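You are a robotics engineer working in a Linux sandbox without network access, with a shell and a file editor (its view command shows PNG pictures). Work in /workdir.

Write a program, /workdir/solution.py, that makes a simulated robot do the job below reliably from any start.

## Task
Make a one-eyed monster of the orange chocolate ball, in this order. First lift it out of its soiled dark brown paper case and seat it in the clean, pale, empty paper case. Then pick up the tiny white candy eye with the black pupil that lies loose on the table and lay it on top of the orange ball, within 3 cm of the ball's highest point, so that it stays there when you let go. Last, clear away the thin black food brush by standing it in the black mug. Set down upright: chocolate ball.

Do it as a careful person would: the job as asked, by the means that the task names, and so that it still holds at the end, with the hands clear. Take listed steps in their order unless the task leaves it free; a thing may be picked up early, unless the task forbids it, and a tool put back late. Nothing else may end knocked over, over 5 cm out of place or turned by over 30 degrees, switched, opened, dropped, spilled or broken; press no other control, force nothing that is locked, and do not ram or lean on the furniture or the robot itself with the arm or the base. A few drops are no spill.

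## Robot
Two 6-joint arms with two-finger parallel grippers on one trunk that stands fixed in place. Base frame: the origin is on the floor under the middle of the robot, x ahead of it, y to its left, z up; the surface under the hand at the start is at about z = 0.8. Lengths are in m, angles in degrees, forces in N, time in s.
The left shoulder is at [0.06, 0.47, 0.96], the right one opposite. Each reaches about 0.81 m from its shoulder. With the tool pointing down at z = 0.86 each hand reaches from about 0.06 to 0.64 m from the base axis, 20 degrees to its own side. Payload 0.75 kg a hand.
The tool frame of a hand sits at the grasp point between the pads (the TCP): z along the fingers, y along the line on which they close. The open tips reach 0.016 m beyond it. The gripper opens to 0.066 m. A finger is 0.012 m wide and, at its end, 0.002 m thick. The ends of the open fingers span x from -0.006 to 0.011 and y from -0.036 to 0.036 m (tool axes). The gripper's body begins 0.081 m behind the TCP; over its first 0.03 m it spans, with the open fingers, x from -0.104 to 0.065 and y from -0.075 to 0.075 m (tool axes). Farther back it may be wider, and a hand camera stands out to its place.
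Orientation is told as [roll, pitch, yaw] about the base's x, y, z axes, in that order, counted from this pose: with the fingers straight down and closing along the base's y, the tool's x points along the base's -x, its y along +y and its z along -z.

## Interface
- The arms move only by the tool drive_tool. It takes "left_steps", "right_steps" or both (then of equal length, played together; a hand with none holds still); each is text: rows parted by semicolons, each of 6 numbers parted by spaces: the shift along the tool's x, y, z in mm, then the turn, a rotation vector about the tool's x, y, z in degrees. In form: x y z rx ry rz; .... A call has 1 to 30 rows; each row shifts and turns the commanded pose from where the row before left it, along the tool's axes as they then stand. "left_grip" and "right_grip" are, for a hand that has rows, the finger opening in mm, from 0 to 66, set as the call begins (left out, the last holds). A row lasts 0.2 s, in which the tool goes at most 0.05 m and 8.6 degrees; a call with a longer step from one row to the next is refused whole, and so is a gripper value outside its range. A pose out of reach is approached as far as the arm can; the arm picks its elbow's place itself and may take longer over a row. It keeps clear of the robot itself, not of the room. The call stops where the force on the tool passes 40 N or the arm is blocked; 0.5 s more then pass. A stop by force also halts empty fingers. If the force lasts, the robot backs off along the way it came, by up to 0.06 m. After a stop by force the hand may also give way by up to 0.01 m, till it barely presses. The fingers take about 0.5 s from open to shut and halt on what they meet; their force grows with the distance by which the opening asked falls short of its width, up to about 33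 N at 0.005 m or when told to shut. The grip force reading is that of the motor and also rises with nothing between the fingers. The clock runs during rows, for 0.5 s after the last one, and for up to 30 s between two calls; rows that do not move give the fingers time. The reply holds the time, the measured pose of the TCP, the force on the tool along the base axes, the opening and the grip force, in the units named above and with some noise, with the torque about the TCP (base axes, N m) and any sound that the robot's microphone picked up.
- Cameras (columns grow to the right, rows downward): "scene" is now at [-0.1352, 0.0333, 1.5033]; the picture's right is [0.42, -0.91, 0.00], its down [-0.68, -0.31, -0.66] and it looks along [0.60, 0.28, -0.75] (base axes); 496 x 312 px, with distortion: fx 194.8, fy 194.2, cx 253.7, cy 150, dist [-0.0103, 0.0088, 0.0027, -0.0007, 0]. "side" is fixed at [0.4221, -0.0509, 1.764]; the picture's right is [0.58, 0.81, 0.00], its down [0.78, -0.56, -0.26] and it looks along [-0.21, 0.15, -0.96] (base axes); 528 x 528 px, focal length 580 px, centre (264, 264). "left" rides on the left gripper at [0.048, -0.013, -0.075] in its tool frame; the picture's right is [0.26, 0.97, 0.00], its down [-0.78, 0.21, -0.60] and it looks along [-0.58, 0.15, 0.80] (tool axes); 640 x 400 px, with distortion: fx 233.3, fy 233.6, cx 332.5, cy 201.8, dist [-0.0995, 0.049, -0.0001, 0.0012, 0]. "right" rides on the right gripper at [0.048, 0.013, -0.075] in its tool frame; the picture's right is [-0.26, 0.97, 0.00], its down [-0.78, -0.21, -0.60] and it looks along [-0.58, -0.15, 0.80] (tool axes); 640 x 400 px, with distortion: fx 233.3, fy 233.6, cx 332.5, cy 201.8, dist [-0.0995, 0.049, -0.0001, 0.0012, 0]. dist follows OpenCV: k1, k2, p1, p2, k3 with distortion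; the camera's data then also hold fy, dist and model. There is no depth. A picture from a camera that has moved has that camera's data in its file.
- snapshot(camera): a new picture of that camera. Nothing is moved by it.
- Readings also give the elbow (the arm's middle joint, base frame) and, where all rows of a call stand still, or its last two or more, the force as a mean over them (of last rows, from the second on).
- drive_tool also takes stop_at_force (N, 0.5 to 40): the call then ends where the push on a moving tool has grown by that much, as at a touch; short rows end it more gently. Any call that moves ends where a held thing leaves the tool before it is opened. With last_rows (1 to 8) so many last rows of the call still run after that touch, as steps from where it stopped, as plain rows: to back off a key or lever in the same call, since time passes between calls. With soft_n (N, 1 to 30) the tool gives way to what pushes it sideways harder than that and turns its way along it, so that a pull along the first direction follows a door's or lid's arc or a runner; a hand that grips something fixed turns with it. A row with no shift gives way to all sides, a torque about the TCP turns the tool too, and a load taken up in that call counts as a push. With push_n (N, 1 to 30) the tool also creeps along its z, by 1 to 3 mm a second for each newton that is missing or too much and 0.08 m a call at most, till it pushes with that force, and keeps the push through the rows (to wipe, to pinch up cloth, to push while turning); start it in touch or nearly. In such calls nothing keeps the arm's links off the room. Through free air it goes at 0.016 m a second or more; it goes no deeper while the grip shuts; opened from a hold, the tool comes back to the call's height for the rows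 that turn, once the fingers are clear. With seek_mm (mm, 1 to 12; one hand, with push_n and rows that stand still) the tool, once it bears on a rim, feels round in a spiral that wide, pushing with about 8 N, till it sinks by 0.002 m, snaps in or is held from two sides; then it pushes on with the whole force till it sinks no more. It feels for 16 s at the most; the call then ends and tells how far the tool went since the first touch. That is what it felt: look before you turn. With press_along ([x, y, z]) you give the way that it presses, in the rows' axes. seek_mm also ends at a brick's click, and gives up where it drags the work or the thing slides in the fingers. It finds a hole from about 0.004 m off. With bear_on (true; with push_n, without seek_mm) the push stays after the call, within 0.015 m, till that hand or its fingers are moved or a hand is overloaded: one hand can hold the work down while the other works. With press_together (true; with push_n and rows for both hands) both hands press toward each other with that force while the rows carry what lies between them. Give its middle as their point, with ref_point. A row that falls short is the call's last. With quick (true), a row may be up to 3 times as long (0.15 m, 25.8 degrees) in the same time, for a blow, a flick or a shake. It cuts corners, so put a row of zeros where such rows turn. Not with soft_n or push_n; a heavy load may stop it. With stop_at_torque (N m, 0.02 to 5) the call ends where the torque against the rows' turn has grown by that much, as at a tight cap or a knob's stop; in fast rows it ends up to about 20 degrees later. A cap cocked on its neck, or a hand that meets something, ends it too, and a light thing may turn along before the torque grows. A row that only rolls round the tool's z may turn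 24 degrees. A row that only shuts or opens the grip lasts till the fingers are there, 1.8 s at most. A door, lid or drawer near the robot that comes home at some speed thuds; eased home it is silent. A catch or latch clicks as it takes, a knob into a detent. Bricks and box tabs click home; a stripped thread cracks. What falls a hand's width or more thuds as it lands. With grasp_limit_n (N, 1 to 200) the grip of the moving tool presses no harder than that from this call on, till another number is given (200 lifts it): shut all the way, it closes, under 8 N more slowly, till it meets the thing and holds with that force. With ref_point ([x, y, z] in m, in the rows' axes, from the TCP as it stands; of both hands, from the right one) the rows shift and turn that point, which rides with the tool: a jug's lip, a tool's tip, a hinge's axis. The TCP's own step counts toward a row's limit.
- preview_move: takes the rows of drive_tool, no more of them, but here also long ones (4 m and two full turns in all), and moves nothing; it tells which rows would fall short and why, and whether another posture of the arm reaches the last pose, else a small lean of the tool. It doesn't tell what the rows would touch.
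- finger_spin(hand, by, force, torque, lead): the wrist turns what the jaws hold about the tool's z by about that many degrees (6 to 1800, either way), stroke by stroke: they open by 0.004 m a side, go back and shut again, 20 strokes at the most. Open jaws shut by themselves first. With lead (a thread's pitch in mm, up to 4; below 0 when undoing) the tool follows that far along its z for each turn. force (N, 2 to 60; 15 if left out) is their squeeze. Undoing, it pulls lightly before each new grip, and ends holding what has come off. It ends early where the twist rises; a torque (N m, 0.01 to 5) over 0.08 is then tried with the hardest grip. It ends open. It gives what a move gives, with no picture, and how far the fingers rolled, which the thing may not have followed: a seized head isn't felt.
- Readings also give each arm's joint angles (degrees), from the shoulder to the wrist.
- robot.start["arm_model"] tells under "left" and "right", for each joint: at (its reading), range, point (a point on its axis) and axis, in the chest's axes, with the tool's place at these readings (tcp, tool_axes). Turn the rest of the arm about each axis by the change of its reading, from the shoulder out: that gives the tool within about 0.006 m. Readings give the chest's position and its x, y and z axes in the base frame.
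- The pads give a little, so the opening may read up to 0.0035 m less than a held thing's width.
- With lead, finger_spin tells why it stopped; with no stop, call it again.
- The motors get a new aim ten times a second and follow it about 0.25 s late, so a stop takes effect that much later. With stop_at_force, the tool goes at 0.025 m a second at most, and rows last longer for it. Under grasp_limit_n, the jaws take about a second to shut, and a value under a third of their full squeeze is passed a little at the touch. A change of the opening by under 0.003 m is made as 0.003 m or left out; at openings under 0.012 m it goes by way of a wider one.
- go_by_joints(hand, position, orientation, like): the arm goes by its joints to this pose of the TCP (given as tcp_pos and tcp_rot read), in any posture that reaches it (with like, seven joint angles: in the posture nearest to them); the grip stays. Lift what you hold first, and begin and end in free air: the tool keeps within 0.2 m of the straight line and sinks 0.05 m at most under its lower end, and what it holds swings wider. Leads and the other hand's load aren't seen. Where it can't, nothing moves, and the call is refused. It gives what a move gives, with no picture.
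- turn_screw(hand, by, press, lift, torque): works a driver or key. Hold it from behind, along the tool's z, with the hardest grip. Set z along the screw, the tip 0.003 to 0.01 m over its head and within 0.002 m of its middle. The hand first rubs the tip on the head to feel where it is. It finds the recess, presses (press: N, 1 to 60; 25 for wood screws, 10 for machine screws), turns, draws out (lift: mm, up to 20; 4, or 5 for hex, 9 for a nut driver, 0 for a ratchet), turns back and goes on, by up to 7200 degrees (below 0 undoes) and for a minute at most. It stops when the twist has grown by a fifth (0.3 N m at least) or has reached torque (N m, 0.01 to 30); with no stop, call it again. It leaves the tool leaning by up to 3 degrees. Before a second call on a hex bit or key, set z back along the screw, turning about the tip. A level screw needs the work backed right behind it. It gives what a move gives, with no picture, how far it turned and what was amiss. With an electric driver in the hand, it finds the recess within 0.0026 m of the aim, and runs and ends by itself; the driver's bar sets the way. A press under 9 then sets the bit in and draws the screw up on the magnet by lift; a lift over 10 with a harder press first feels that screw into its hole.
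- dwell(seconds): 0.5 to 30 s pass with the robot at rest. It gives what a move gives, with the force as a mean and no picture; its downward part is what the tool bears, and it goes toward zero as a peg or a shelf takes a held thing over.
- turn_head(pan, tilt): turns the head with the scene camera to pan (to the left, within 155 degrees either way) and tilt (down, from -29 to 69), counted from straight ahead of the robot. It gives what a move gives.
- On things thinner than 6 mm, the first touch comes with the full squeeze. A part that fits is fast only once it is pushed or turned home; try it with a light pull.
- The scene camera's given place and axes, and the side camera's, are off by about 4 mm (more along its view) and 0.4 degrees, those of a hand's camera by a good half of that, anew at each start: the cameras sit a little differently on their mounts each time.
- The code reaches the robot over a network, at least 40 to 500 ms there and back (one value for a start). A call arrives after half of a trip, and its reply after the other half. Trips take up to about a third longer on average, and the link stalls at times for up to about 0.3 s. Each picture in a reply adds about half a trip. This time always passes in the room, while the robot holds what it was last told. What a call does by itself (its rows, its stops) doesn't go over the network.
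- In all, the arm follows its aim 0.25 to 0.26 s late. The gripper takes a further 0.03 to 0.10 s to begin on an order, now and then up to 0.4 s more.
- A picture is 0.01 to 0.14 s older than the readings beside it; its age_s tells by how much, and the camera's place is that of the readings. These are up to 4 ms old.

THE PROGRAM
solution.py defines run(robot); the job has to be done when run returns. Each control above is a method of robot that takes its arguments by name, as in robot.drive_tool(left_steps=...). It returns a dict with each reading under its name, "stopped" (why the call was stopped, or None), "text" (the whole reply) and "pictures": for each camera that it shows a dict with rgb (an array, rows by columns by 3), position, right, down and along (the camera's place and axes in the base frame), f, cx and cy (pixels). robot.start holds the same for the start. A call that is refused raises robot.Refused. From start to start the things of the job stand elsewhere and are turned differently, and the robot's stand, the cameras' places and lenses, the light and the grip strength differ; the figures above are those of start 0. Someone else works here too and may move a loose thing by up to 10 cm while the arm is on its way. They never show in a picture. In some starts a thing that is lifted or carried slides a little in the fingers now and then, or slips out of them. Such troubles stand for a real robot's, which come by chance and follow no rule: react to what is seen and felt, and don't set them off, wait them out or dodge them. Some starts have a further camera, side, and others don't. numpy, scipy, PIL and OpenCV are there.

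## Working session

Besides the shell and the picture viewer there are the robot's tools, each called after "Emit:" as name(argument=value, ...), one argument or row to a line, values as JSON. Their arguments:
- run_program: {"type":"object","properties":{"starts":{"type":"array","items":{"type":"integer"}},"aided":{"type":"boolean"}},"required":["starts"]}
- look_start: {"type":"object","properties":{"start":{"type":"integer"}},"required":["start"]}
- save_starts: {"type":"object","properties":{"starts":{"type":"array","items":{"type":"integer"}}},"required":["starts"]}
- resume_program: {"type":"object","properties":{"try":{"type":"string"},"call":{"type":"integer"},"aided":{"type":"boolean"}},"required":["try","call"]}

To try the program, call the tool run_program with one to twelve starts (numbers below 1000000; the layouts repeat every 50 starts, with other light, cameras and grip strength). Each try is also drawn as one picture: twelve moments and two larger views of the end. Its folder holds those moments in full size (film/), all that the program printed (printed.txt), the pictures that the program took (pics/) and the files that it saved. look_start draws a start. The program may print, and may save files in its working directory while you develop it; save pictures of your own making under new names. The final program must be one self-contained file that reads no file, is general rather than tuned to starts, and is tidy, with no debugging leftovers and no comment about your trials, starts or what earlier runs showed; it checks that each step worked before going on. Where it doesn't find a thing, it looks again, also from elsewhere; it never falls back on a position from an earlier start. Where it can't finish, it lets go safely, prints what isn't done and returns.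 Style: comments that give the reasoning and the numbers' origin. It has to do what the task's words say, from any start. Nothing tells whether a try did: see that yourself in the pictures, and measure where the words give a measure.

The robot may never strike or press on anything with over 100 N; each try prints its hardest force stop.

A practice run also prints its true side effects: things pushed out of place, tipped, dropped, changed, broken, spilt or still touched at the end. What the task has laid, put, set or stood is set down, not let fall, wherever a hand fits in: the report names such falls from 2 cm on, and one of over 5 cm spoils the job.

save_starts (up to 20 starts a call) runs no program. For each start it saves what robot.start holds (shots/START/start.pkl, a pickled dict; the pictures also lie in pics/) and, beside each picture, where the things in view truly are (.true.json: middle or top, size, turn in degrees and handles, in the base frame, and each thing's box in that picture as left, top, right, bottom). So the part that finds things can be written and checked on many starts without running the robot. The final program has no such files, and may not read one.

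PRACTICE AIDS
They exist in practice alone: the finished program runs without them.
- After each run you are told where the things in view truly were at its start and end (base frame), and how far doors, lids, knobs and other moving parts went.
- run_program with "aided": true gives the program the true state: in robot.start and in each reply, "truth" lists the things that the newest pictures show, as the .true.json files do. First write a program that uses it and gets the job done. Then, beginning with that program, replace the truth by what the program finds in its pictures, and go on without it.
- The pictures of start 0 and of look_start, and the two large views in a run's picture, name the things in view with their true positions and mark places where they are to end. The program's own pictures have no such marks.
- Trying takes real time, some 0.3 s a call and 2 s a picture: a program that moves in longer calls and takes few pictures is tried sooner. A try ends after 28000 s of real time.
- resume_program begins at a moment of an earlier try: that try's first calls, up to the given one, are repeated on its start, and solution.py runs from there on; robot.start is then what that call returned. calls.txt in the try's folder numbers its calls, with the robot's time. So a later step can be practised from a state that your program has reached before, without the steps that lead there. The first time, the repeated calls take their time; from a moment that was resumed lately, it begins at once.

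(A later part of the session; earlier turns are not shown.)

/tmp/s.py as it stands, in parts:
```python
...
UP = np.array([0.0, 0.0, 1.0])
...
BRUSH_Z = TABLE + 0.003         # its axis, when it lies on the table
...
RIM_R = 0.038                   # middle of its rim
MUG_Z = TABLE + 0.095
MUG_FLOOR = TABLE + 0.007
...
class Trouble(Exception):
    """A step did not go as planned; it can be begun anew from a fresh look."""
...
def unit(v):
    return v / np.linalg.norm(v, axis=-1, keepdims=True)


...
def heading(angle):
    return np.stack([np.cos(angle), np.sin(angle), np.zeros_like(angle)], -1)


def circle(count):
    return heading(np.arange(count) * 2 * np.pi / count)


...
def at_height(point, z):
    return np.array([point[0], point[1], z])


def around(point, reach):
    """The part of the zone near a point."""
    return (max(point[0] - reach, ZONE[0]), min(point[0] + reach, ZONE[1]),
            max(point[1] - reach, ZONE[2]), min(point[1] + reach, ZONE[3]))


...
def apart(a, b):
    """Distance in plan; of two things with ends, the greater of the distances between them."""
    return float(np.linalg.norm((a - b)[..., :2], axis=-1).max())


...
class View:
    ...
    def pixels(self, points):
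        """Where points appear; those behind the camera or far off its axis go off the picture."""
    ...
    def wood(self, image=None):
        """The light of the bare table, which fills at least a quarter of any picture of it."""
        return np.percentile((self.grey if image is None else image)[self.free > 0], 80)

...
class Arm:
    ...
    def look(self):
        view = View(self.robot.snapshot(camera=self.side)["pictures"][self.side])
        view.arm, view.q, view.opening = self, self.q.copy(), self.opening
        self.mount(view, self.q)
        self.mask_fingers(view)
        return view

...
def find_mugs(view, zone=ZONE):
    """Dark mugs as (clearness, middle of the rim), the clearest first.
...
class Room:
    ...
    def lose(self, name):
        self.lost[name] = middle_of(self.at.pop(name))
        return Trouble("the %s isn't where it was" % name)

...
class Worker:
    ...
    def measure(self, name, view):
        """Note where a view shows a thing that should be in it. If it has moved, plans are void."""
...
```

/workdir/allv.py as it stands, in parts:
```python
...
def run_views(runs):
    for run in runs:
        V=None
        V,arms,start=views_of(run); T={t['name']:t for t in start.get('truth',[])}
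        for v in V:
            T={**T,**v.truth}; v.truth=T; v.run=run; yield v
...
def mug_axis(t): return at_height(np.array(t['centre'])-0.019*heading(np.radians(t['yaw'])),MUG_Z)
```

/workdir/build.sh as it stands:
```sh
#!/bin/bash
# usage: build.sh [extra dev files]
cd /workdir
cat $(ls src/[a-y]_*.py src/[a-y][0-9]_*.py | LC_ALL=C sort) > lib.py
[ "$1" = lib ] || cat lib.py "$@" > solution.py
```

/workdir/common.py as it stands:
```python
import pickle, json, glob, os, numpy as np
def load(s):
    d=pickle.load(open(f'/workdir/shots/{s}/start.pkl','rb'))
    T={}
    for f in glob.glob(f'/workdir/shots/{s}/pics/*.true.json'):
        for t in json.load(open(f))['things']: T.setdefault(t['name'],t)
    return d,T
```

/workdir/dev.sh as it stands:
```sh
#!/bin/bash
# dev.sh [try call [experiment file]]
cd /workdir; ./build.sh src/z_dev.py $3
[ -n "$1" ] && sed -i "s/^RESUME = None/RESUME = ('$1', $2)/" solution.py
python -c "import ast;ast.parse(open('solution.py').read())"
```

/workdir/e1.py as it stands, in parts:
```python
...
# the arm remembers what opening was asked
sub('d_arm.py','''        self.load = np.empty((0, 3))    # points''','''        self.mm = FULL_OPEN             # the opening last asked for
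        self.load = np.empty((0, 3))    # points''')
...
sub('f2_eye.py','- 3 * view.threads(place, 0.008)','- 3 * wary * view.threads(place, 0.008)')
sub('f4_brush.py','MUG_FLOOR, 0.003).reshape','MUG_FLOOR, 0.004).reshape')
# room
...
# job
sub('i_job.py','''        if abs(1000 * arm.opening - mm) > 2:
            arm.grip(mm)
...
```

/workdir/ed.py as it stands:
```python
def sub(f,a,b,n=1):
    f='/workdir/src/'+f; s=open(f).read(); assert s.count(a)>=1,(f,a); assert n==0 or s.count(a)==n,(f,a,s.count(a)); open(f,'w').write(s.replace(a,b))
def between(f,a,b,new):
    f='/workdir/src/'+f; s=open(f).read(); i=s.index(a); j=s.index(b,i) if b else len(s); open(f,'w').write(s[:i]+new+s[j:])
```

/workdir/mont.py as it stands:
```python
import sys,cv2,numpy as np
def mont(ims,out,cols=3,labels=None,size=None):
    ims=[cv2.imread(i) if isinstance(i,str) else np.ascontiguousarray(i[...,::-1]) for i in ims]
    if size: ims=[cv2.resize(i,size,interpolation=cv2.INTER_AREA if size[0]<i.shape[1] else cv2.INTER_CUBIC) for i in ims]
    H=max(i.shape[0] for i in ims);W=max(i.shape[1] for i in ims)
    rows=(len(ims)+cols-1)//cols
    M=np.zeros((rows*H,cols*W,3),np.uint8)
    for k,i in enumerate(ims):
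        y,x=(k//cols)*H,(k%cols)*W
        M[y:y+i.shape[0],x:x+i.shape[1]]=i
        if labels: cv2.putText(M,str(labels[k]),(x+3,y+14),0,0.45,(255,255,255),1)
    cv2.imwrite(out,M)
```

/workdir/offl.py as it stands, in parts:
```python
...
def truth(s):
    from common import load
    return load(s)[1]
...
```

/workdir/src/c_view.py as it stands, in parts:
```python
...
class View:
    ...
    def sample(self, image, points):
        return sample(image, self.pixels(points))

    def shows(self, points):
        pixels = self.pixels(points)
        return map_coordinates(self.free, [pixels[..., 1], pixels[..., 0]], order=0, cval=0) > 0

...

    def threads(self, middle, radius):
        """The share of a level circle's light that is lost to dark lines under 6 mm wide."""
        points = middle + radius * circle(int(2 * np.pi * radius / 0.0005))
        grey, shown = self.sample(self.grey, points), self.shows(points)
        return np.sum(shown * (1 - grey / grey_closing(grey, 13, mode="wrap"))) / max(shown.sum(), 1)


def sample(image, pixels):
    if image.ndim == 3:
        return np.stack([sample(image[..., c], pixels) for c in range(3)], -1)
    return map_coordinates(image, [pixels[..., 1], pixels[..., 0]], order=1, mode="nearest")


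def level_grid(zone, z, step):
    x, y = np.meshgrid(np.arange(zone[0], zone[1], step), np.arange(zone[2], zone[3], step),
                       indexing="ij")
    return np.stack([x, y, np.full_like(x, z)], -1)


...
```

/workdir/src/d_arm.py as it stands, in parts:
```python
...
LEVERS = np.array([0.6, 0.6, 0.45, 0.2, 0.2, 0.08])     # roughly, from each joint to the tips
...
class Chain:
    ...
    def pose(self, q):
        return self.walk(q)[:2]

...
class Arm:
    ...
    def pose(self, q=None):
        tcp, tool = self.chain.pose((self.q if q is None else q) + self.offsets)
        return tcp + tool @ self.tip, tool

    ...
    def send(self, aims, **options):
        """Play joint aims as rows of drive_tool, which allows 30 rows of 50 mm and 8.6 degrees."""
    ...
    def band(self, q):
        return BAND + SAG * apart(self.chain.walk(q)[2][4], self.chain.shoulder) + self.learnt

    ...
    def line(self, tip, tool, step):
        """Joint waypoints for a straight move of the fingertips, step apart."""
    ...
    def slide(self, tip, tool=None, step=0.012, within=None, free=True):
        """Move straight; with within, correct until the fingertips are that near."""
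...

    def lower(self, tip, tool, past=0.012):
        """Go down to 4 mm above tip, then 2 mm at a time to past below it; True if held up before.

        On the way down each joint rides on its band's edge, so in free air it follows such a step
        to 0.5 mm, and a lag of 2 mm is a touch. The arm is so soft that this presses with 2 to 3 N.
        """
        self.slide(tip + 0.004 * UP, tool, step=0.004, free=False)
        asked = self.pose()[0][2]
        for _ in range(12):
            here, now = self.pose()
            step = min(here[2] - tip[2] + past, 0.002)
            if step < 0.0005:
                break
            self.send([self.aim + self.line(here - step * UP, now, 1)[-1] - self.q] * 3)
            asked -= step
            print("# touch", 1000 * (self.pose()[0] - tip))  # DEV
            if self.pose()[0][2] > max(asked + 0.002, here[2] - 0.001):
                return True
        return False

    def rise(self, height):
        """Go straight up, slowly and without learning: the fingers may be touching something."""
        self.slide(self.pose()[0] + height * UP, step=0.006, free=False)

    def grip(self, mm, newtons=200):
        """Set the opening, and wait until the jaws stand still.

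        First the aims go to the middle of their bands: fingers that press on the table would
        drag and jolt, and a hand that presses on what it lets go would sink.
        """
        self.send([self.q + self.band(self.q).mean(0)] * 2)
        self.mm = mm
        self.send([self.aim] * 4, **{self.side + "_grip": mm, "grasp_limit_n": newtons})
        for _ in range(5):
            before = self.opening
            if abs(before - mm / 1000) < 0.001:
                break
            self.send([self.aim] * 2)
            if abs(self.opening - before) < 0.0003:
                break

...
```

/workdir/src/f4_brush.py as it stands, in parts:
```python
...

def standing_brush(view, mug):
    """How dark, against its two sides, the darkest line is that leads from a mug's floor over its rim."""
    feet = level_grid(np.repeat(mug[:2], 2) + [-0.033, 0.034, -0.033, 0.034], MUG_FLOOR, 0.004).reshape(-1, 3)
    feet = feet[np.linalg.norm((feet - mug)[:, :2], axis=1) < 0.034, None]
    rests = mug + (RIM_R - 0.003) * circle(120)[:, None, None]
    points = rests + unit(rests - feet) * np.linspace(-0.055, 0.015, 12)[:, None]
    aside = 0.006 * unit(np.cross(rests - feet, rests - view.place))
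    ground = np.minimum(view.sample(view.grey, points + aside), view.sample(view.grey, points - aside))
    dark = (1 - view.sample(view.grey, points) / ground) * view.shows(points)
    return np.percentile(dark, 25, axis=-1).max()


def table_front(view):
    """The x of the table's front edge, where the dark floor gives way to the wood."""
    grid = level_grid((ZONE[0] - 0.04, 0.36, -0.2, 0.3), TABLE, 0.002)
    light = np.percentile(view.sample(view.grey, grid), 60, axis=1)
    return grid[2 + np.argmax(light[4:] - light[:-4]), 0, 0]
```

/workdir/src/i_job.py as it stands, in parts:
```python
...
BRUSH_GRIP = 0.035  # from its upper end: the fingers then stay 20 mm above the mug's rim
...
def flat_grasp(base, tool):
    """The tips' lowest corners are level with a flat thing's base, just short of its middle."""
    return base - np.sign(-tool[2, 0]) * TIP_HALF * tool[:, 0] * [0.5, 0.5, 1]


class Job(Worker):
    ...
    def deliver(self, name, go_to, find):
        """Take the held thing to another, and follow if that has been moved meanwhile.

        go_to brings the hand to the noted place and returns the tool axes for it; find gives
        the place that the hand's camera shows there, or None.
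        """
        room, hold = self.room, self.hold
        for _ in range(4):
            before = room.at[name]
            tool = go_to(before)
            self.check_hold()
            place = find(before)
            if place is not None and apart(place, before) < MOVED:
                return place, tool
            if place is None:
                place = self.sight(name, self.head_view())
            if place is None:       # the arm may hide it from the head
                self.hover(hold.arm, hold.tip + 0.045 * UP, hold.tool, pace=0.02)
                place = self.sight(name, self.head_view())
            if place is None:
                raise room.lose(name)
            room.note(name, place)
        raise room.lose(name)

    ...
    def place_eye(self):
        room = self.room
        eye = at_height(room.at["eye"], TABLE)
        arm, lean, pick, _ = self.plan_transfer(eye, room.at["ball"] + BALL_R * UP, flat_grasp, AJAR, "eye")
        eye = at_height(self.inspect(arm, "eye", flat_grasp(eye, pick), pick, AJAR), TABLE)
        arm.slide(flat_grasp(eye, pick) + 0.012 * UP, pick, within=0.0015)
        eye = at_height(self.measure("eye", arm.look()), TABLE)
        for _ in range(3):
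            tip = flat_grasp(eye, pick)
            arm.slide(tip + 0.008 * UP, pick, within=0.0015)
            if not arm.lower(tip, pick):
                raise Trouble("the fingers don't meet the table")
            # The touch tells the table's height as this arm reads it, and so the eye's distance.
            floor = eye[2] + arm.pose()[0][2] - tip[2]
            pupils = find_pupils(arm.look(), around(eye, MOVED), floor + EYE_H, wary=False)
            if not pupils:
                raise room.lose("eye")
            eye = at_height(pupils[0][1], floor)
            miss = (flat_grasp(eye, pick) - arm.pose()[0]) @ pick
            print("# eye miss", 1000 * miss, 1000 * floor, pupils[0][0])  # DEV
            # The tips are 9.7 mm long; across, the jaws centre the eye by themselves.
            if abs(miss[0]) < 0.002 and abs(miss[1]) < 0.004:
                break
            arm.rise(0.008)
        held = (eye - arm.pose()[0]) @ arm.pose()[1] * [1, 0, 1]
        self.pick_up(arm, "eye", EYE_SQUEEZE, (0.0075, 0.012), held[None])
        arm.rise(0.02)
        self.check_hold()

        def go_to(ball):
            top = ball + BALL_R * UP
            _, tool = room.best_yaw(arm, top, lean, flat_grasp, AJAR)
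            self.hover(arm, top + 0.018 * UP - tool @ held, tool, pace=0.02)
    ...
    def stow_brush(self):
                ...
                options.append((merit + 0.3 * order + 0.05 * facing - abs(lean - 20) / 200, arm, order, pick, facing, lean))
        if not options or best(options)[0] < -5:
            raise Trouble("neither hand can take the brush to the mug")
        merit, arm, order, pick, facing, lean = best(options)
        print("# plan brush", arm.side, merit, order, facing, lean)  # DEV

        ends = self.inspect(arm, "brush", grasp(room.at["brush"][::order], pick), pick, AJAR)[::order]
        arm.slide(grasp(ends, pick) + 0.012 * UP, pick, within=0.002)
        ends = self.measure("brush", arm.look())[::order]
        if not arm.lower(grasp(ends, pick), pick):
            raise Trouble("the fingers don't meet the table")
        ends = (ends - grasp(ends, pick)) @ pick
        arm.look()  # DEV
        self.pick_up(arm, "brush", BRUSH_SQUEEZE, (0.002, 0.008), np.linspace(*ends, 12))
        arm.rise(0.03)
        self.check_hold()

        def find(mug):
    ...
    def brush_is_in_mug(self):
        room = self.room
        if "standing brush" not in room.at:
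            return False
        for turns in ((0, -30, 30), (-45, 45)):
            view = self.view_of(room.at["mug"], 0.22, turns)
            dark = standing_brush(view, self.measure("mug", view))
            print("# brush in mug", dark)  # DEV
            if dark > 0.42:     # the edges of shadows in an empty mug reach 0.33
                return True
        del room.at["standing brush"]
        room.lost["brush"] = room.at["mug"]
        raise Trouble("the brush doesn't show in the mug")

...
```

```bash
cd /workdir && python lg.py 013_start4 55 68 | cut -c1-170; for s in 1 2 5; do grep -n "touch" runs/013_start$s/out.txt | head -4; done; python lg.py 013_start4 130 138 | cut -c1-170
```

```text
56 119.9 r 5 [439.5  57.5 864.1] F [1.7 3.5 4.7] o 61.9 15.9    chocolate[448  46 852 -79   1] 
57 121.6 r 4 [440.4  55.9 864.5] F [12.3 19.1 -4.3] o 61.9 15.5    chocolate[449  45 853 -79   1] 
58 123.2 r 4 [441.9  57.  867.4] F [ 2.2  1.3 -7.9] o 61.9 15.8    chocolate[450  46 856 -79   0] 
59 124.9 r 4 [441.5  57.5 868.5] F [ 8.8  9.8 -5.5] o 61.9 15.5    chocolate[450  46 857 -79   0] 
61 128.1 r 9 [439.9  56.8 844.9] F [ -9.2 -14.7   6.3] o 61.9 15.7    chocolate[449  45 833 -79   0] 
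62 129.8 r 3 [440.4  57.9 844.9] F [-4.6 -9.   7.5] o 61.9 15.9    chocolate[450  46 833 -79   0] 
64 131.7 r 2 [440.4  58.1 845. ] F [ 4.1  2.8 -2.1] o 61.9 15.8    
65 133.6 r 4 [440.1  58.4 844.1] F [ 7.9 11.7 -1.2] o 65.8 0.0 66   paper cas[449  45 815 -71   0] 
66 136.7 r 11 [441.5  58.3 892.2] F [ 4.5  8.1 -6.9] o 66.0 0.1    paper cas[449  45 814 -71   0] 
67 142.0 r 22 [ 308.  -360.6 1066.8] F [10.5  6.9  3.4] o 66.0 0.0    
68 147.4 l 22 [456.8  54.7 941.3] F [-13.3  15.8  -2.2] o 66.0 0.0    
23: 61 # touch [-0.83 -0.28  1.85]
32: 80 # touch [ 0.32 -1.33  5.57]
33: 81 # touch [ 0.33 -1.44  6.06]
35: 89 # touch [-2.15  1.08 -0.11]
23: 61 # touch [ 0.39 -0.09  2.42]
24: 62 # touch [0.75 0.4  2.37]
39: 88 # touch [ 0.04 -0.14  2.67]
40: 89 # touch [ 0.05 -0.28  2.47]
23: 63 # touch [ 0.3  -0.3   0.79]
24: 64 # touch [ 0.25  0.21 -0.89]
25: 65 # touch [ 0.72  1.01 -1.02]
34: 85 # touch [ 0.59 -1.73  2.79]
130 255.0 l 3 [322.7 -16.9 819.6] F [-0.4  0.1  4.4] o 23.9 0.0    
131 256.5 l 3 [323.2 -17.7 817.9] F [-0.3 -3.2  8.2] o 23.9 0.0    
132 258.0 l 3 [323.3 -17.7 817.8] F [ 3.3 -7.7 10.9] o 23.9 0.0    
134 259.8 l 2 [322.7 -16.3 818. ] F [-4.8  9.5 -3.1] o 23.9 0.0    
135 262.6 l 4 [323.6 -18.7 819.7] F [  5.2 -11.6   0.3] o 8.1 20.7 0   candy eye[326 -12 802 -59   0] 
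136 263.9 l 2 [323.5 -18.7 819.7] F [  5.7 -10.    0.4] o 8.1 20.1    
137 265.9 l 7 [323.3 -18.3 830.6] F [ 2.4 -4.9  1.3] o 0.0 25.9  stopped in row 4 (left hand): the held thing left the tool;   candy eye[329 -10 802 -60   0] 
138 267.5 l 3 [323.4 -18.2 830.5] F [ 1.  -4.9  1.6] o 0.0 25.2    
```

```bash
cd /workdir && cat pw.py | head -30; python pw.py 3 520 013_start1:126 013_start2:121 013_start5:118,188,190
```

```text
# pw.py cols width RUN:n,n,a-b ... : montage of logged pictures of several runs
import sys,pickle,numpy as np
from mont import mont
ims=[];lab=[]
for a in sys.argv[3:]:
    run,ns=a.split(':'); start,log=pickle.load(open(f'runs/{run}/log.pkl','rb'))
    for p in ns.split(','):
        for n in range(int(p.split('-')[0]),int(p.split('-')[-1])+1):
            if n<=len(log) and log[n-1][0]=='snapshot':
                ims.append(list(log[n-1][2]['pictures'].values())[0]['rgb']); lab.append(run.split('start')[1]+':%d'%n)
w=int(sys.argv[2]); mont(ims,'pics/a.png',int(sys.argv[1]),labels=lab,size=(w,w*5//8))
```

View /workdir/pics/a.png

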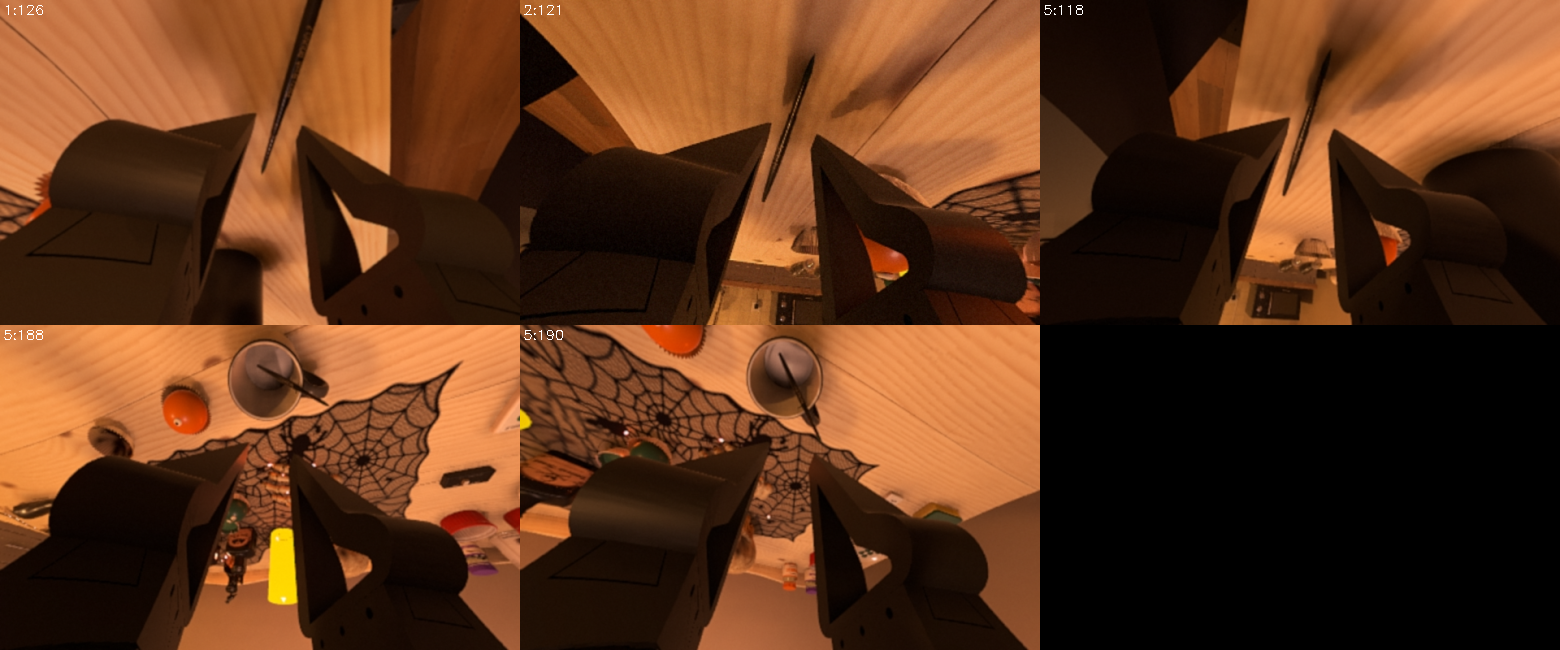

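```bash
cd /workdir && cat t31.py allv.py offl.py
```

```text
from allv import *
import time
T=[];F=[];S=[]
rng=np.random.default_rng(0)
for v in itertools.chain(run_views(['012_start1','012_start3','012_start8']),start_views()):
    if 'mug' not in v.truth or (v.run=='012_start3' and v.n>300): continue
    m=mug_axis(v.truth['mug'])
    f=[p for s,p in find_mugs(v,around(m,0.03))]
    if v.cam=='scene':
        if f: m=f[0]
        elif v.n: m=m+[0.012,0.007,0]
        T.append((mug_contrast(v,m),v.run,v.n,bool(f)))
        for d in (0.025,0.04,0.07):
            F+=[(mug_contrast(v,m+d*u),d) for u in circle(8)]
    elif f and np.linalg.norm(m-v.place)<0.3:
        t=time.time(); S.append((round(float(standing_brush(v,f[0])),2),v.run[-1],v.n))
print(time.time()-t); print(sorted(S)[::-1][:12])
print('nan',[(t[1][-1],t[2]) for t in T if t[0]!=t[0]])
print([(round(float(t[0]),2),t[1][-3:],t[2],t[3]) for t in sorted(t for t in T if t[0]==t[0])[:10]],np.nanmedian([t[0] for t in T]))
for d in (0.025,0.04,0.07): print(d,np.nanpercentile([f[0] for f in F if f[1]==d],[50,75,90,99,100]))
from offl import *
from common import load
def start_views(ss=range(40)):
    for s in ss:
        st,T=load(s)
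        for c,p in st['pictures'].items():
            if c in('scene',):
                v=View(p); v.cam=c; v.n=0; v.run='s%d'%s; v.arm=None; v.truth=T; yield v
def run_views(runs):
    for run in runs:
        V=None
        V,arms,start=views_of(run); T={t['name']:t for t in start.get('truth',[])}
        for v in V:
            T={**T,**v.truth}; v.truth=T; v.run=run; yield v
RUNS=['006_start1','006_start26','008_start3','008_start8','010_start1','012_start1','012_start3','012_start8']
def mug_axis(t): return at_height(np.array(t['centre'])-0.019*heading(np.radians(t['yaw'])),MUG_Z)
import pickle,os,numpy as np,cv2,glob,importlib
os.system('/workdir/build.sh lib')
import lib
from lib import *
from mont import mont
np.set_printoptions(precision=2,suppress=True,linewidth=200)
def views_of(run,ncal=None):
    start,log=pickle.load(open(f'/workdir/runs/{run}/log.pkl','rb'))
    ncal=ncal or (6 if run[:3]=="006" else 7)
    class R:
        def snapshot(s,camera): return s.cur
    R=R();R.start=start
    arms={h:Arm(R,h) for h in ['left','right']}
    V=[]
    for n,(name,kw,r) in enumerate(log):
        if not isinstance(r,dict): continue
        if name=='snapshot':
            R.cur=r; c=kw['camera']
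            if c in arms: v=arms[c].look()
            else: v=View(r['pictures'][c]); v.arm=None; v.qs={h:a.q.copy() for h,a in arms.items()}
            v.cam=c; v.n=n+1; v.truth={t['name']:t for t in r.get('truth',[])}; V.append(v)
        elif 't' in r:
            for a in arms.values(): a.take(r)
    f=f'/workdir/runs/{run}/cal.pkl'
    if os.path.exists(f):
        for h,c in pickle.load(open(f,'rb')).items(): a=arms[h]; a.offsets,a.tip,a.lens_place,a.lens_axes=c
    else:
        cal=[]
        for h,a in arms.items():
            own=[v for v in V if v.cam==h][:ncal]; calibrate_mount(a,own); cal+=own
        calibrate_joints(list(arms.values()),cal)
        pickle.dump({h:(a.offsets,a.tip,a.lens_place,a.lens_axes) for h,a in arms.items()},open(f,'wb'))
    for v in V:
        if v.arm: v.arm.mount(v,v.q); v.arm.mask_fingers(v)
        else:
            for h,a in arms.items(): a.q=v.qs[h]; a.mask_links(v)
    return V,arms,start
def truth(s):
    from common import load
    return load(s)[1]
def show(v):
    im=v.rgb.copy(); im[v.free==0]=im[v.free==0]*0.6+[0,0,70]; return im.astype(np.uint8)
```

```bash
cd /workdir && python - <<'E'
from ed import *
between('d_arm.py','    def lower(self','    def rise(self','''    def lower(self, tip, tool, past=0.012):
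        """Go down to 4 mm above tip, then 2 mm at a time to past below it; True if held up before.

        With its joints on their bands' edges the hand follows such a step to 0.5 mm, so a lag of
        2 mm is a touch, of 2 to 3 N. Higher up than expected, it may be slack and has to be greater.
        """
        self.slide(tip + 0.004 * UP, tool, step=0.004, free=False)
        aim, lag = None, 0.0
        for _ in range(16):
            here, now = self.pose()
            step = min(here[2] - tip[2] + past, 0.002)
            if step < 0.0005:
                break
            change = self.line(here - step * UP, now, 1)[-1] - self.q
            if aim is None:     # the joints that do most of the work have their slack taken up
                edges = self.q + self.band(self.q)
                aim = np.where(np.abs(change) * LEVERS < step / 2, self.aim, np.where(
                    change > 0, np.maximum(self.aim, edges[1]), np.minimum(self.aim, edges[0])))
            aim = aim + change
            self.send([aim] * 3)
            z = self.pose()[0][2]
            lag = 0.0 if here[2] - z > 0.7 * step else lag + step - max(here[2] - z, 0)
            print("# touch", 1000 * (self.pose()[0] - tip), 1000 * lag)  # DEV
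            if here[2] - z < step / 2 and lag > 0.0018 + max(z - tip[2] - 0.001, 0):
                # Ease off to 1 mm: else the fingers would drag, or sink when they let go.
                self.send([aim - change * (lag - 0.001) / step] * 2)
                return True
        return False

''')
between('d_arm.py','    def grip(self','        self.mm = mm','''    def grip(self, mm, newtons=200):
        """Set the opening, and wait until the jaws stand still."""
''')
sub('c_view.py','''    def threads(self, middle''','''    def darkness(self, points, aside):
        """How much darker the points are than what lies to either side of them."""
        ground = np.minimum(self.sample(self.grey, points + aside), self.sample(self.grey, points - aside))
        return (1 - self.sample(self.grey, points) / ground) * self.shows(points)

    def threads(self, middle''')
between('f4_brush.py','def standing_brush','def table_front','''def brush_nearby(view, point, way):
    """The sideways shift, 10 mm at most, from a point to a dark line that runs this way, or None.

    This serves when the fingers hide too much of the table for the brush to be traced.
    """
    side = np.cross(UP, way)
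    shifts = np.arange(-0.01, 0.0101, 0.0005)[:, None] * side
    points = point + shifts[:, None] + np.linspace(-0.02, 0.02, 21)[:, None] * way
    dark = uniform_filter1d(np.percentile(view.darkness(points, 0.005 * side), 60, axis=1), 5)
    print("# brush nearby", dark.max(), 1000 * shifts[dark.argmax()])  # DEV
    return shifts[dark.argmax()] if dark.max() > 0.35 else None


def standing_brush(view, mug):
    """How dark, against its two sides, the darkest line is that leads from a mug's floor to its rim."""
    feet = level_grid(np.repeat(mug[:2], 2) + [-0.033, 0.034, -0.033, 0.034], MUG_FLOOR, 0.004).reshape(-1, 3)
    feet = feet[np.linalg.norm((feet - mug)[:, :2], axis=1) < 0.034, None]
    rests = mug + (RIM_R - 0.003) * circle(120)[:, None, None]
    points = rests + unit(rests - feet) * np.linspace(-0.07, -0.012, 12)[:, None]
    aside = 0.005 * unit(np.cross(rests - feet, rests - view.place))
    return np.percentile(view.darkness(points, aside), 25, axis=-1).max()


''')
E
cat > t33.py <<'E'
from allv import *
S=[]
for run in ['012_start1','012_start8','013_start1','013_start2','013_start4','013_start5']:
  for v in run_views([run]):
    if v.cam=='scene' or 'mug' not in v.truth: continue
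    m=mug_axis(v.truth['mug'])
    if np.linalg.norm(m-v.place)<0.3:
        f=[p for s,p in find_mugs(v,around(m,0.03))]
        if f: S.append((round(float(standing_brush(v,f[0])),2),run[2]+run[-1],v.n,int(v.truth['food brush']['centre'][2]>0.85)))
    b=v.truth['food brush']; c=np.array(b['centre']); w=heading(np.radians(b['yaw']))
    tip=v.arm.pose(v.q)[0]
    if tip[2]<0.82 and apart(tip,c)<0.08 and abs(v.opening-0.024)<0.002:
        p=at_height(c+w*((tip-c)@w),BRUSH_Z); print(run,v.n,end=' '); brush_nearby(v,p,w); brush_nearby(v,p+0.025*np.cross(UP,w),w)
print([s for s in sorted(S)[::-1] if s[3]]); print([s for s in sorted(S)[::-1] if not s[3]][:8])
E
timeout 550 python t33.py
```

```text
012_start8 106 # brush nearby 0.48011804 [-0.48  0.14 -0.  ]
# brush nearby 0.0449842 [-9.61  2.76 -0.  ]
012_start8 110 # brush nearby 0.4657999 [-2.4   0.69 -0.  ]
# brush nearby 0.0 [-9.61  2.76 -0.  ]
012_start8 151 # brush nearby 0.49954697 [-0.48  0.13 -0.  ]
# brush nearby 0.045307636 [-9.66  2.59 -0.  ]
012_start8 155 # brush nearby 0.46483976 [-0.48  0.13 -0.  ]
# brush nearby 0.0 [-9.66  2.59 -0.  ]
013_start1 126 # brush nearby 0.62109727 [ 4.1  -2.87  0.  ]
# brush nearby 0.0 [-8.19  5.74 -0.  ]
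013_start2 121 # brush nearby 0.5628439 [ 2.   -0.03  0.  ]
# brush nearby 0.005740988 [-3.5   0.06 -0.  ]
013_start2 132 # brush nearby 0.5796985 [ 2.   -0.03  0.  ]
# brush nearby 0.00504905 [-4.5   0.08 -0.  ]
013_start2 137 # brush nearby 0.5388734 [ 2.   -0.03  0.  ]
# brush nearby 0.0 [-10.     0.17  -0.  ]
013_start4 195 # brush nearby 0.72851133 [ 0. -0.  0.]
# brush nearby 0.0 [-6.16  7.88 -0.  ]
013_start4 201 # brush nearby 0.74184275 [-0.31  0.39 -0.  ]
# brush nearby 0.0 [-6.16  7.88 -0.  ]
013_start5 118 # brush nearby 0.63145435 [ 5.87  1.25 -0.  ]
# brush nearby 0.0 [-3.42 -0.73  0.  ]
013_start5 129 # brush nearby 0.62564605 [ 5.87  1.25 -0.  ]
# brush nearby 0.0 [-4.4  -0.94  0.  ]
013_start5 140 # brush nearby 0.62461674 [ 5.38  1.14 -0.  ]
# brush nearby 0.0 [-4.4  -0.94  0.  ]
013_start5 151 # brush nearby 0.6204098 [ 5.87  1.25 -0.  ]
# brush nearby 0.0 [-5.38 -1.14  0.  ]
013_start5 163 # brush nearby 0.6051159 [ 5.87  1.25 -0.  ]
# brush nearby 0.0 [-5.38 -1.14  0.  ]
013_start5 167 # brush nearby 0.59749424 [ 6.36  1.35 -0.  ]
# brush nearby 0.0 [-7.34 -1.56  0.  ]
[(0.72, '35', 199, 1), (0.7, '35', 190, 1), (0.53, '35', 201, 1), (0.5, '35', 195, 1), (0.44, '34', 221, 1), (0.42, '28', 180, 1), (0.41, '35', 173, 1), (0.4, '35', 188, 1), (0.39, '28', 116, 1), (0.36, '32', 157, 1), (0.36, '28', 119, 1), (0.35, '28', 164, 1), (0.34, '28', 161, 1), (0.34, '28', 125, 1), (0.34, '28', 122, 1), (0.3, '35', 207, 1), (0.29, '35', 197, 1), (0.25, '34', 207, 1), (0.19, '32', 143, 1), (0.02, '35', 221, 1)]
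[(0.44, '32', 27, 0), (0.43, '28', 21, 0), (0.39, '28', 142, 0), (0.37, '21', 113, 0), (0.36, '32', 79, 0), (0.35, '35', 23, 0), (0.35, '28', 25, 0), (0.34, '35', 25, 0)]
```

```bash
cd /workdir && cat > t34.py <<'E'
from allv import *
import pickle
keep=[]
for run in ['012_start1','012_start8','013_start1','013_start2','013_start4','013_start5']:
  for v in run_views([run]):
    if v.cam=='scene' or 'mug' not in v.truth: continue
    m=mug_axis(v.truth['mug'])
    if np.linalg.norm(m-v.place)<0.33:
        f=[p for s,p in find_mugs(v,around(m,0.03))]
        b=v.truth['food brush']
        if f:
            v.arm=None; v.rgb=v.rgb.astype(np.uint8); v.mug=f[0]; v.inside=apart(np.array(b['centre']),m)<0.04 and b['centre'][2]<0.9; keep.append(v)
pickle.dump(keep,open('mugviews.pkl','wb')); print(len(keep),sum(v.inside for v in keep))
E
timeout 550 python t34.py; cat > t35.py <<'E'
from offl import *
V=pickle.load(open('mugviews.pkl','rb'))
for v in V: v.rgb=v.rgb.astype(np.float32)
S=[(float(standing_brush(v,v.mug)),v) for v in V]
sel=sorted([s for s in S if s[1].inside],key=lambda s:s[0])+sorted([s for s in S if not s[1].inside],key=lambda s:-s[0])[:7]
ims=[];lab=[]
for s,v in sel:
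    c=v.pixels(v.mug); r=v.f*0.075/np.linalg.norm(v.mug-v.place)
    ims.append(np.clip(255*(cv2.getRectSubPix(v.rgb,(int(2*r),int(2*r)),tuple(map(float,c)))/255)**0.7,0,255).astype(np.uint8)); lab.append('%s:%d %.2f %d'%(v.run[2]+v.run[-1],v.n,s,v.inside))
mont(ims,'pics/a.png',6,labels=lab,size=(250,250))
E
python t35.py
```

```text
80 11
```

View /workdir/pics/a.png

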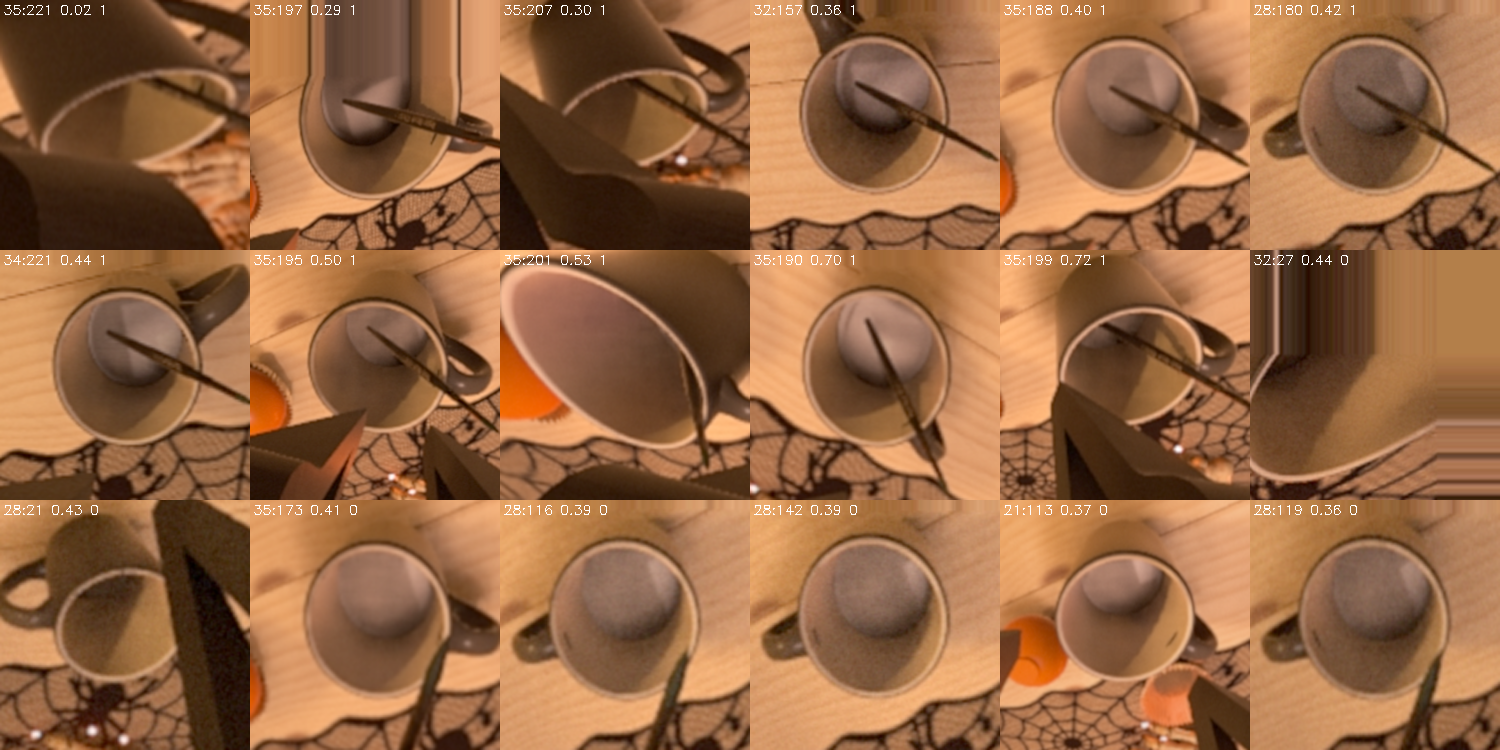

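```bash
cd /workdir && python - <<'E'
from ed import *
sub('f4_brush.py','dark.max() > 0.35','dark.max() > 0.25')
between('f4_brush.py','def standing_brush','def table_front','''def standing_brush(view, mug):
    """How dark, against its two sides, the darkest line is that leads from a mug's floor to its rim."""
    feet = level_grid(np.repeat(mug[:2], 2) + [-0.033, 0.034, -0.033, 0.034], MUG_FLOOR, 0.003).reshape(-1, 3)
    feet = feet[np.linalg.norm((feet - mug)[:, :2], axis=1) < 0.034, None]
    rests = mug + (RIM_R - 0.003) * circle(120)[:, None, None]
    points = feet + (rests - feet) * np.linspace(0.1, 0.85, 14)[:, None]
    aside = 0.005 * unit(np.cross(rests - feet, rests - view.place))
    # Only what shows well inside the mouth counts: the rim's own edge is a dark line too.
    rays = points - view.place
    inside = np.linalg.norm(view.place + rays * (MUG_Z - view.place[2]) / rays[..., 2:] - mug, axis=-1) < 0.032
    across = np.sum((feet - mug) * (rests - mug), -1)[..., 0] < 0
    return np.max(across * np.percentile(view.darkness(points, aside) * inside, 35, axis=-1))


''')
E
python t35.py; cat > /tmp/p.py <<'E'
import sys; sys.path.insert(0,'/workdir')
exec(open('/workdir/t35.py').read()); print(lab)
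import time; t=time.time(); standing_brush(v,v.mug); print(time.time()-t)
E
python /tmp/p.py
```

```text
['35:207 -0.00 1', '35:221 0.00 1', '35:188 0.47 1', '35:201 0.48 1', '35:195 0.51 1', '28:180 0.53 1', '35:197 0.55 1', '34:221 0.60 1', '32:157 0.67 1', '35:199 0.69 1', '35:190 0.75 1', '28:25 0.40 0', '32:27 0.39 0', '32:79 0.33 0', '32:23 0.33 0', '28:125 0.31 0', '21:27 0.30 0', '28:119 0.29 0']
0.2409048080444336
```

```bash
cd /workdir && python - <<'E'
from ed import *
sub('f4_brush.py','''    across = np.sum((feet - mug) * (rests - mug), -1)[..., 0] < 0
    return np.max(across * np.percentile(view.darkness(points, aside) * inside, 35, axis=-1))
''','''    # The part that sticks out may show against the mug's handle, so it merely has to be black.
    upper = rests + unit(rests - feet) * np.linspace(0.005, 0.025, 5)[:, None]
    black = np.median(view.sample(view.grey, upper), -1) < 0.3 * view.wood()
    across = np.sum((feet - mug) * (rests - mug), -1)[..., 0] < 0
    return np.max(across * black * np.percentile(view.darkness(points, aside) * inside, 35, axis=-1))
''')
E
python /tmp/p.py
```

```text
['35:207 -0.00 1', '35:221 0.00 1', '28:180 0.32 1', '35:197 0.35 1', '32:157 0.36 1', '35:190 0.38 1', '35:188 0.40 1', '35:195 0.45 1', '35:199 0.45 1', '35:201 0.48 1', '34:221 0.59 1', '32:23 0.20 0', '32:143 0.20 0', '21:117 0.19 0', '28:21 0.17 0', '34:207 0.14 0', '28:119 0.13 0', '35:173 0.12 0']
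0.2516300678253174
```

```bash
cd /workdir && for t in 0.38 0.45 0.55; do sed -i -E "s/-1\) < 0\.[0-9]+ \* view.wood\(\)$/-1) < $t * view.wood()/" src/f4_brush.py; python /tmp/p.py | head -1; done
```

```text
['35:207 -0.00 1', '35:221 0.00 1', '28:180 0.32 1', '35:197 0.35 1', '32:157 0.36 1', '35:190 0.38 1', '35:188 0.40 1', '35:195 0.45 1', '35:201 0.48 1', '35:199 0.48 1', '34:221 0.59 1', '32:23 0.32 0', '32:143 0.20 0', '21:117 0.19 0', '28:21 0.18 0', '34:207 0.14 0', '35:173 0.13 0', '28:119 0.13 0']
['35:207 -0.00 1', '35:221 0.00 1', '28:180 0.32 1', '32:157 0.36 1', '35:190 0.38 1', '35:188 0.40 1', '35:195 0.45 1', '35:201 0.48 1', '35:197 0.48 1', '35:199 0.48 1', '34:221 0.59 1', '32:23 0.33 0', '32:143 0.20 0', '21:117 0.19 0', '28:21 0.18 0', '34:207 0.14 0', '35:173 0.13 0', '32:27 0.13 0']
['35:207 -0.00 1', '35:221 0.00 1', '28:180 0.32 1', '32:157 0.36 1', '35:188 0.40 1', '35:195 0.45 1', '35:201 0.48 1', '35:197 0.48 1', '35:190 0.54 1', '35:199 0.57 1', '34:221 0.59 1', '32:27 0.39 0', '32:23 0.33 0', '28:25 0.23 0', '28:146 0.20 0', '32:143 0.20 0', '21:117 0.19 0', '28:21 0.18 0']
```

```bash
cd /workdir && cat > t36.py <<'E'
from offl import *
V=pickle.load(open('mugviews.pkl','rb'))
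ims=[]
for view in V:
    if (view.run[2]+view.run[-1],view.n) not in (('32',157),('28',180),('35',188)): continue
    view.rgb=view.rgb.astype(np.float32); mug=view.mug
    feet = level_grid(np.repeat(mug[:2], 2) + [-0.033, 0.034, -0.033, 0.034], MUG_FLOOR, 0.003).reshape(-1, 3)
    feet = feet[np.linalg.norm((feet - mug)[:, :2], axis=1) < 0.034, None]
    rests = mug + (RIM_R - 0.003) * circle(120)[:, None, None]
    points = feet + (rests - feet) * np.linspace(0.1, 0.85, 14)[:, None]
    aside = 0.005 * unit(np.cross(rests - feet, rests - view.place))
    rays = points - view.place
    inside = np.linalg.norm(view.place + rays * (MUG_Z - view.place[2]) / rays[..., 2:] - mug, axis=-1) < 0.032
    upper = rests + unit(rests - feet) * np.linspace(0.005, 0.025, 5)[:, None]
    across = np.sum((feet - mug) * (rests - mug), -1)[..., 0] < 0
    sc=across*np.percentile(view.darkness(points, aside) * inside, 35, axis=-1)
    k=np.unravel_index(sc.argmax(),sc.shape); print(sc[k],view.sample(view.grey,upper[k])/view.wood(),view.darkness(points,aside)[k])
    c=view.pixels(mug); im=cv2.resize(cv2.getRectSubPix(view.rgb,(151,151),tuple(map(float,c))),None,fx=3,fy=3).astype(np.uint8)
    for p in view.pixels(np.vstack([points[k],upper[k]])): cv2.circle(im,tuple(((p-c+75.5)*3).astype(int)),1,(0,255,0),-1)
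    ims.append(im)
mont(ims,'pics/a.png',3,size=(453,453))
E
python t36.py
```

```text
0.5307188 [0.69 0.41 0.77 0.74 0.8 ] [ 0.53  0.56  0.58  0.59  0.59  0.56  0.54  0.58  0.58  0.53  0.05 -0.08 -0.01 -0.13]
0.6736111 [0.74 0.4  0.86 0.92 0.97] [ 0.73  0.72  0.74  0.74  0.73  0.71  0.71  0.73  0.77  0.63 -0.21 -0.24 -0.04 -0.15]
0.47204325 [0.46 0.69 0.74 0.77 0.82] [ 0.5   0.6   0.64  0.68  0.66  0.62  0.57  0.51  0.51  0.43 -0.01 -0.02 -0.05 -0.03]
```

View /workdir/pics/a.png

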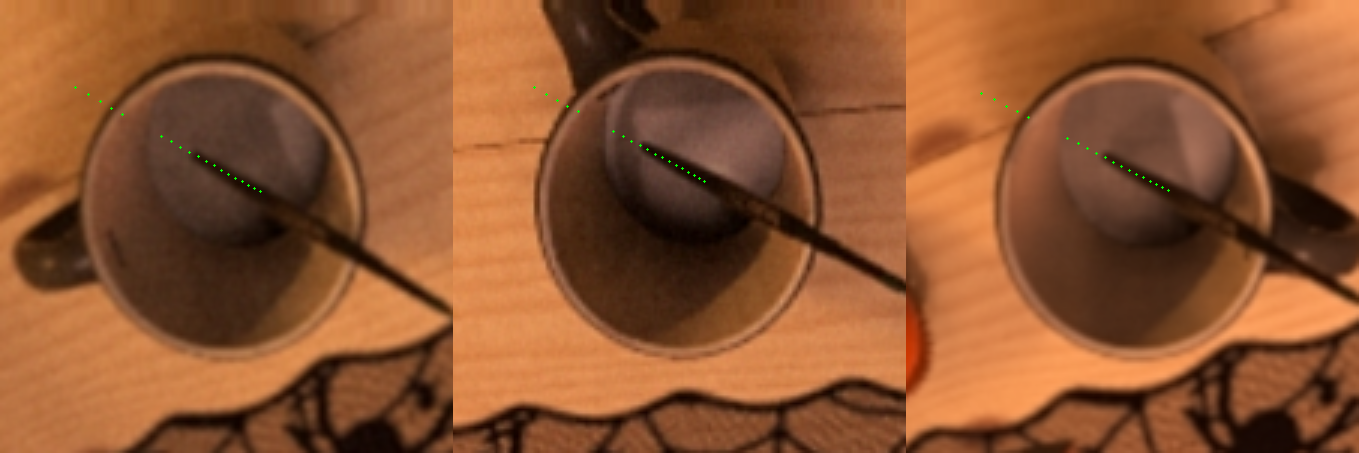

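```bash
cd /workdir && sed -i -E "s/-1\) < 0\.[0-9]+ \* view.wood\(\)$/-1) < 0.3 * view.wood()/; s/np.percentile\(view.darkness\(points, aside\) \* inside, 35, axis=-1\)/np.median(view.darkness(points, aside) * inside, -1)/" src/f4_brush.py; python /tmp/p.py | head -1
```

```text
['35:221 0.00 1', '35:207 0.17 1', '35:199 0.51 1', '35:188 0.52 1', '35:201 0.52 1', '35:195 0.53 1', '28:180 0.55 1', '35:197 0.56 1', '34:221 0.67 1', '32:157 0.68 1', '35:190 0.72 1', '32:23 0.26 0', '21:117 0.22 0', '32:143 0.22 0', '28:21 0.21 0', '28:119 0.18 0', '35:173 0.17 0', '28:142 0.16 0']
```

```bash
cd /workdir && python - <<'E'
from ed import *
sub('i_job.py',"if dark > 0.42:     # the edges of shadows in an empty mug reach 0.33","if dark > 0.38:     # the brush is over a half darker, the edges of shadows up to a quarter")
sub('i_job.py','''        ends = self.measure("brush", arm.look())[::order]
        if not arm.lower''','''        shift = brush_nearby(arm.look(), ends[0] + BRUSH_GRIP * unit(ends[1] - ends[0]), unit(ends[1] - ends[0]))
        if shift is None:
            raise room.lose("brush")
        ends = ends + shift
        if not arm.lower''')
sub('i_job.py','''        for _ in range(3):
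            tip = flat_grasp(eye, pick)''','''        for _ in range(4):
            tip = flat_grasp(eye, pick)''')
sub('i_job.py','''abs(miss[0]) < 0.002 and abs(miss[1]) < 0.004:
                break
            arm.rise(0.008)
''','''abs(miss[0]) < 0.0025 and abs(miss[1]) < 0.0045:
                break
            arm.rise(0.008)
        else:
            raise Trouble("the fingers don't come down on either side of the eye")
''')
E
./dev.sh
```

```text
(no output)
```

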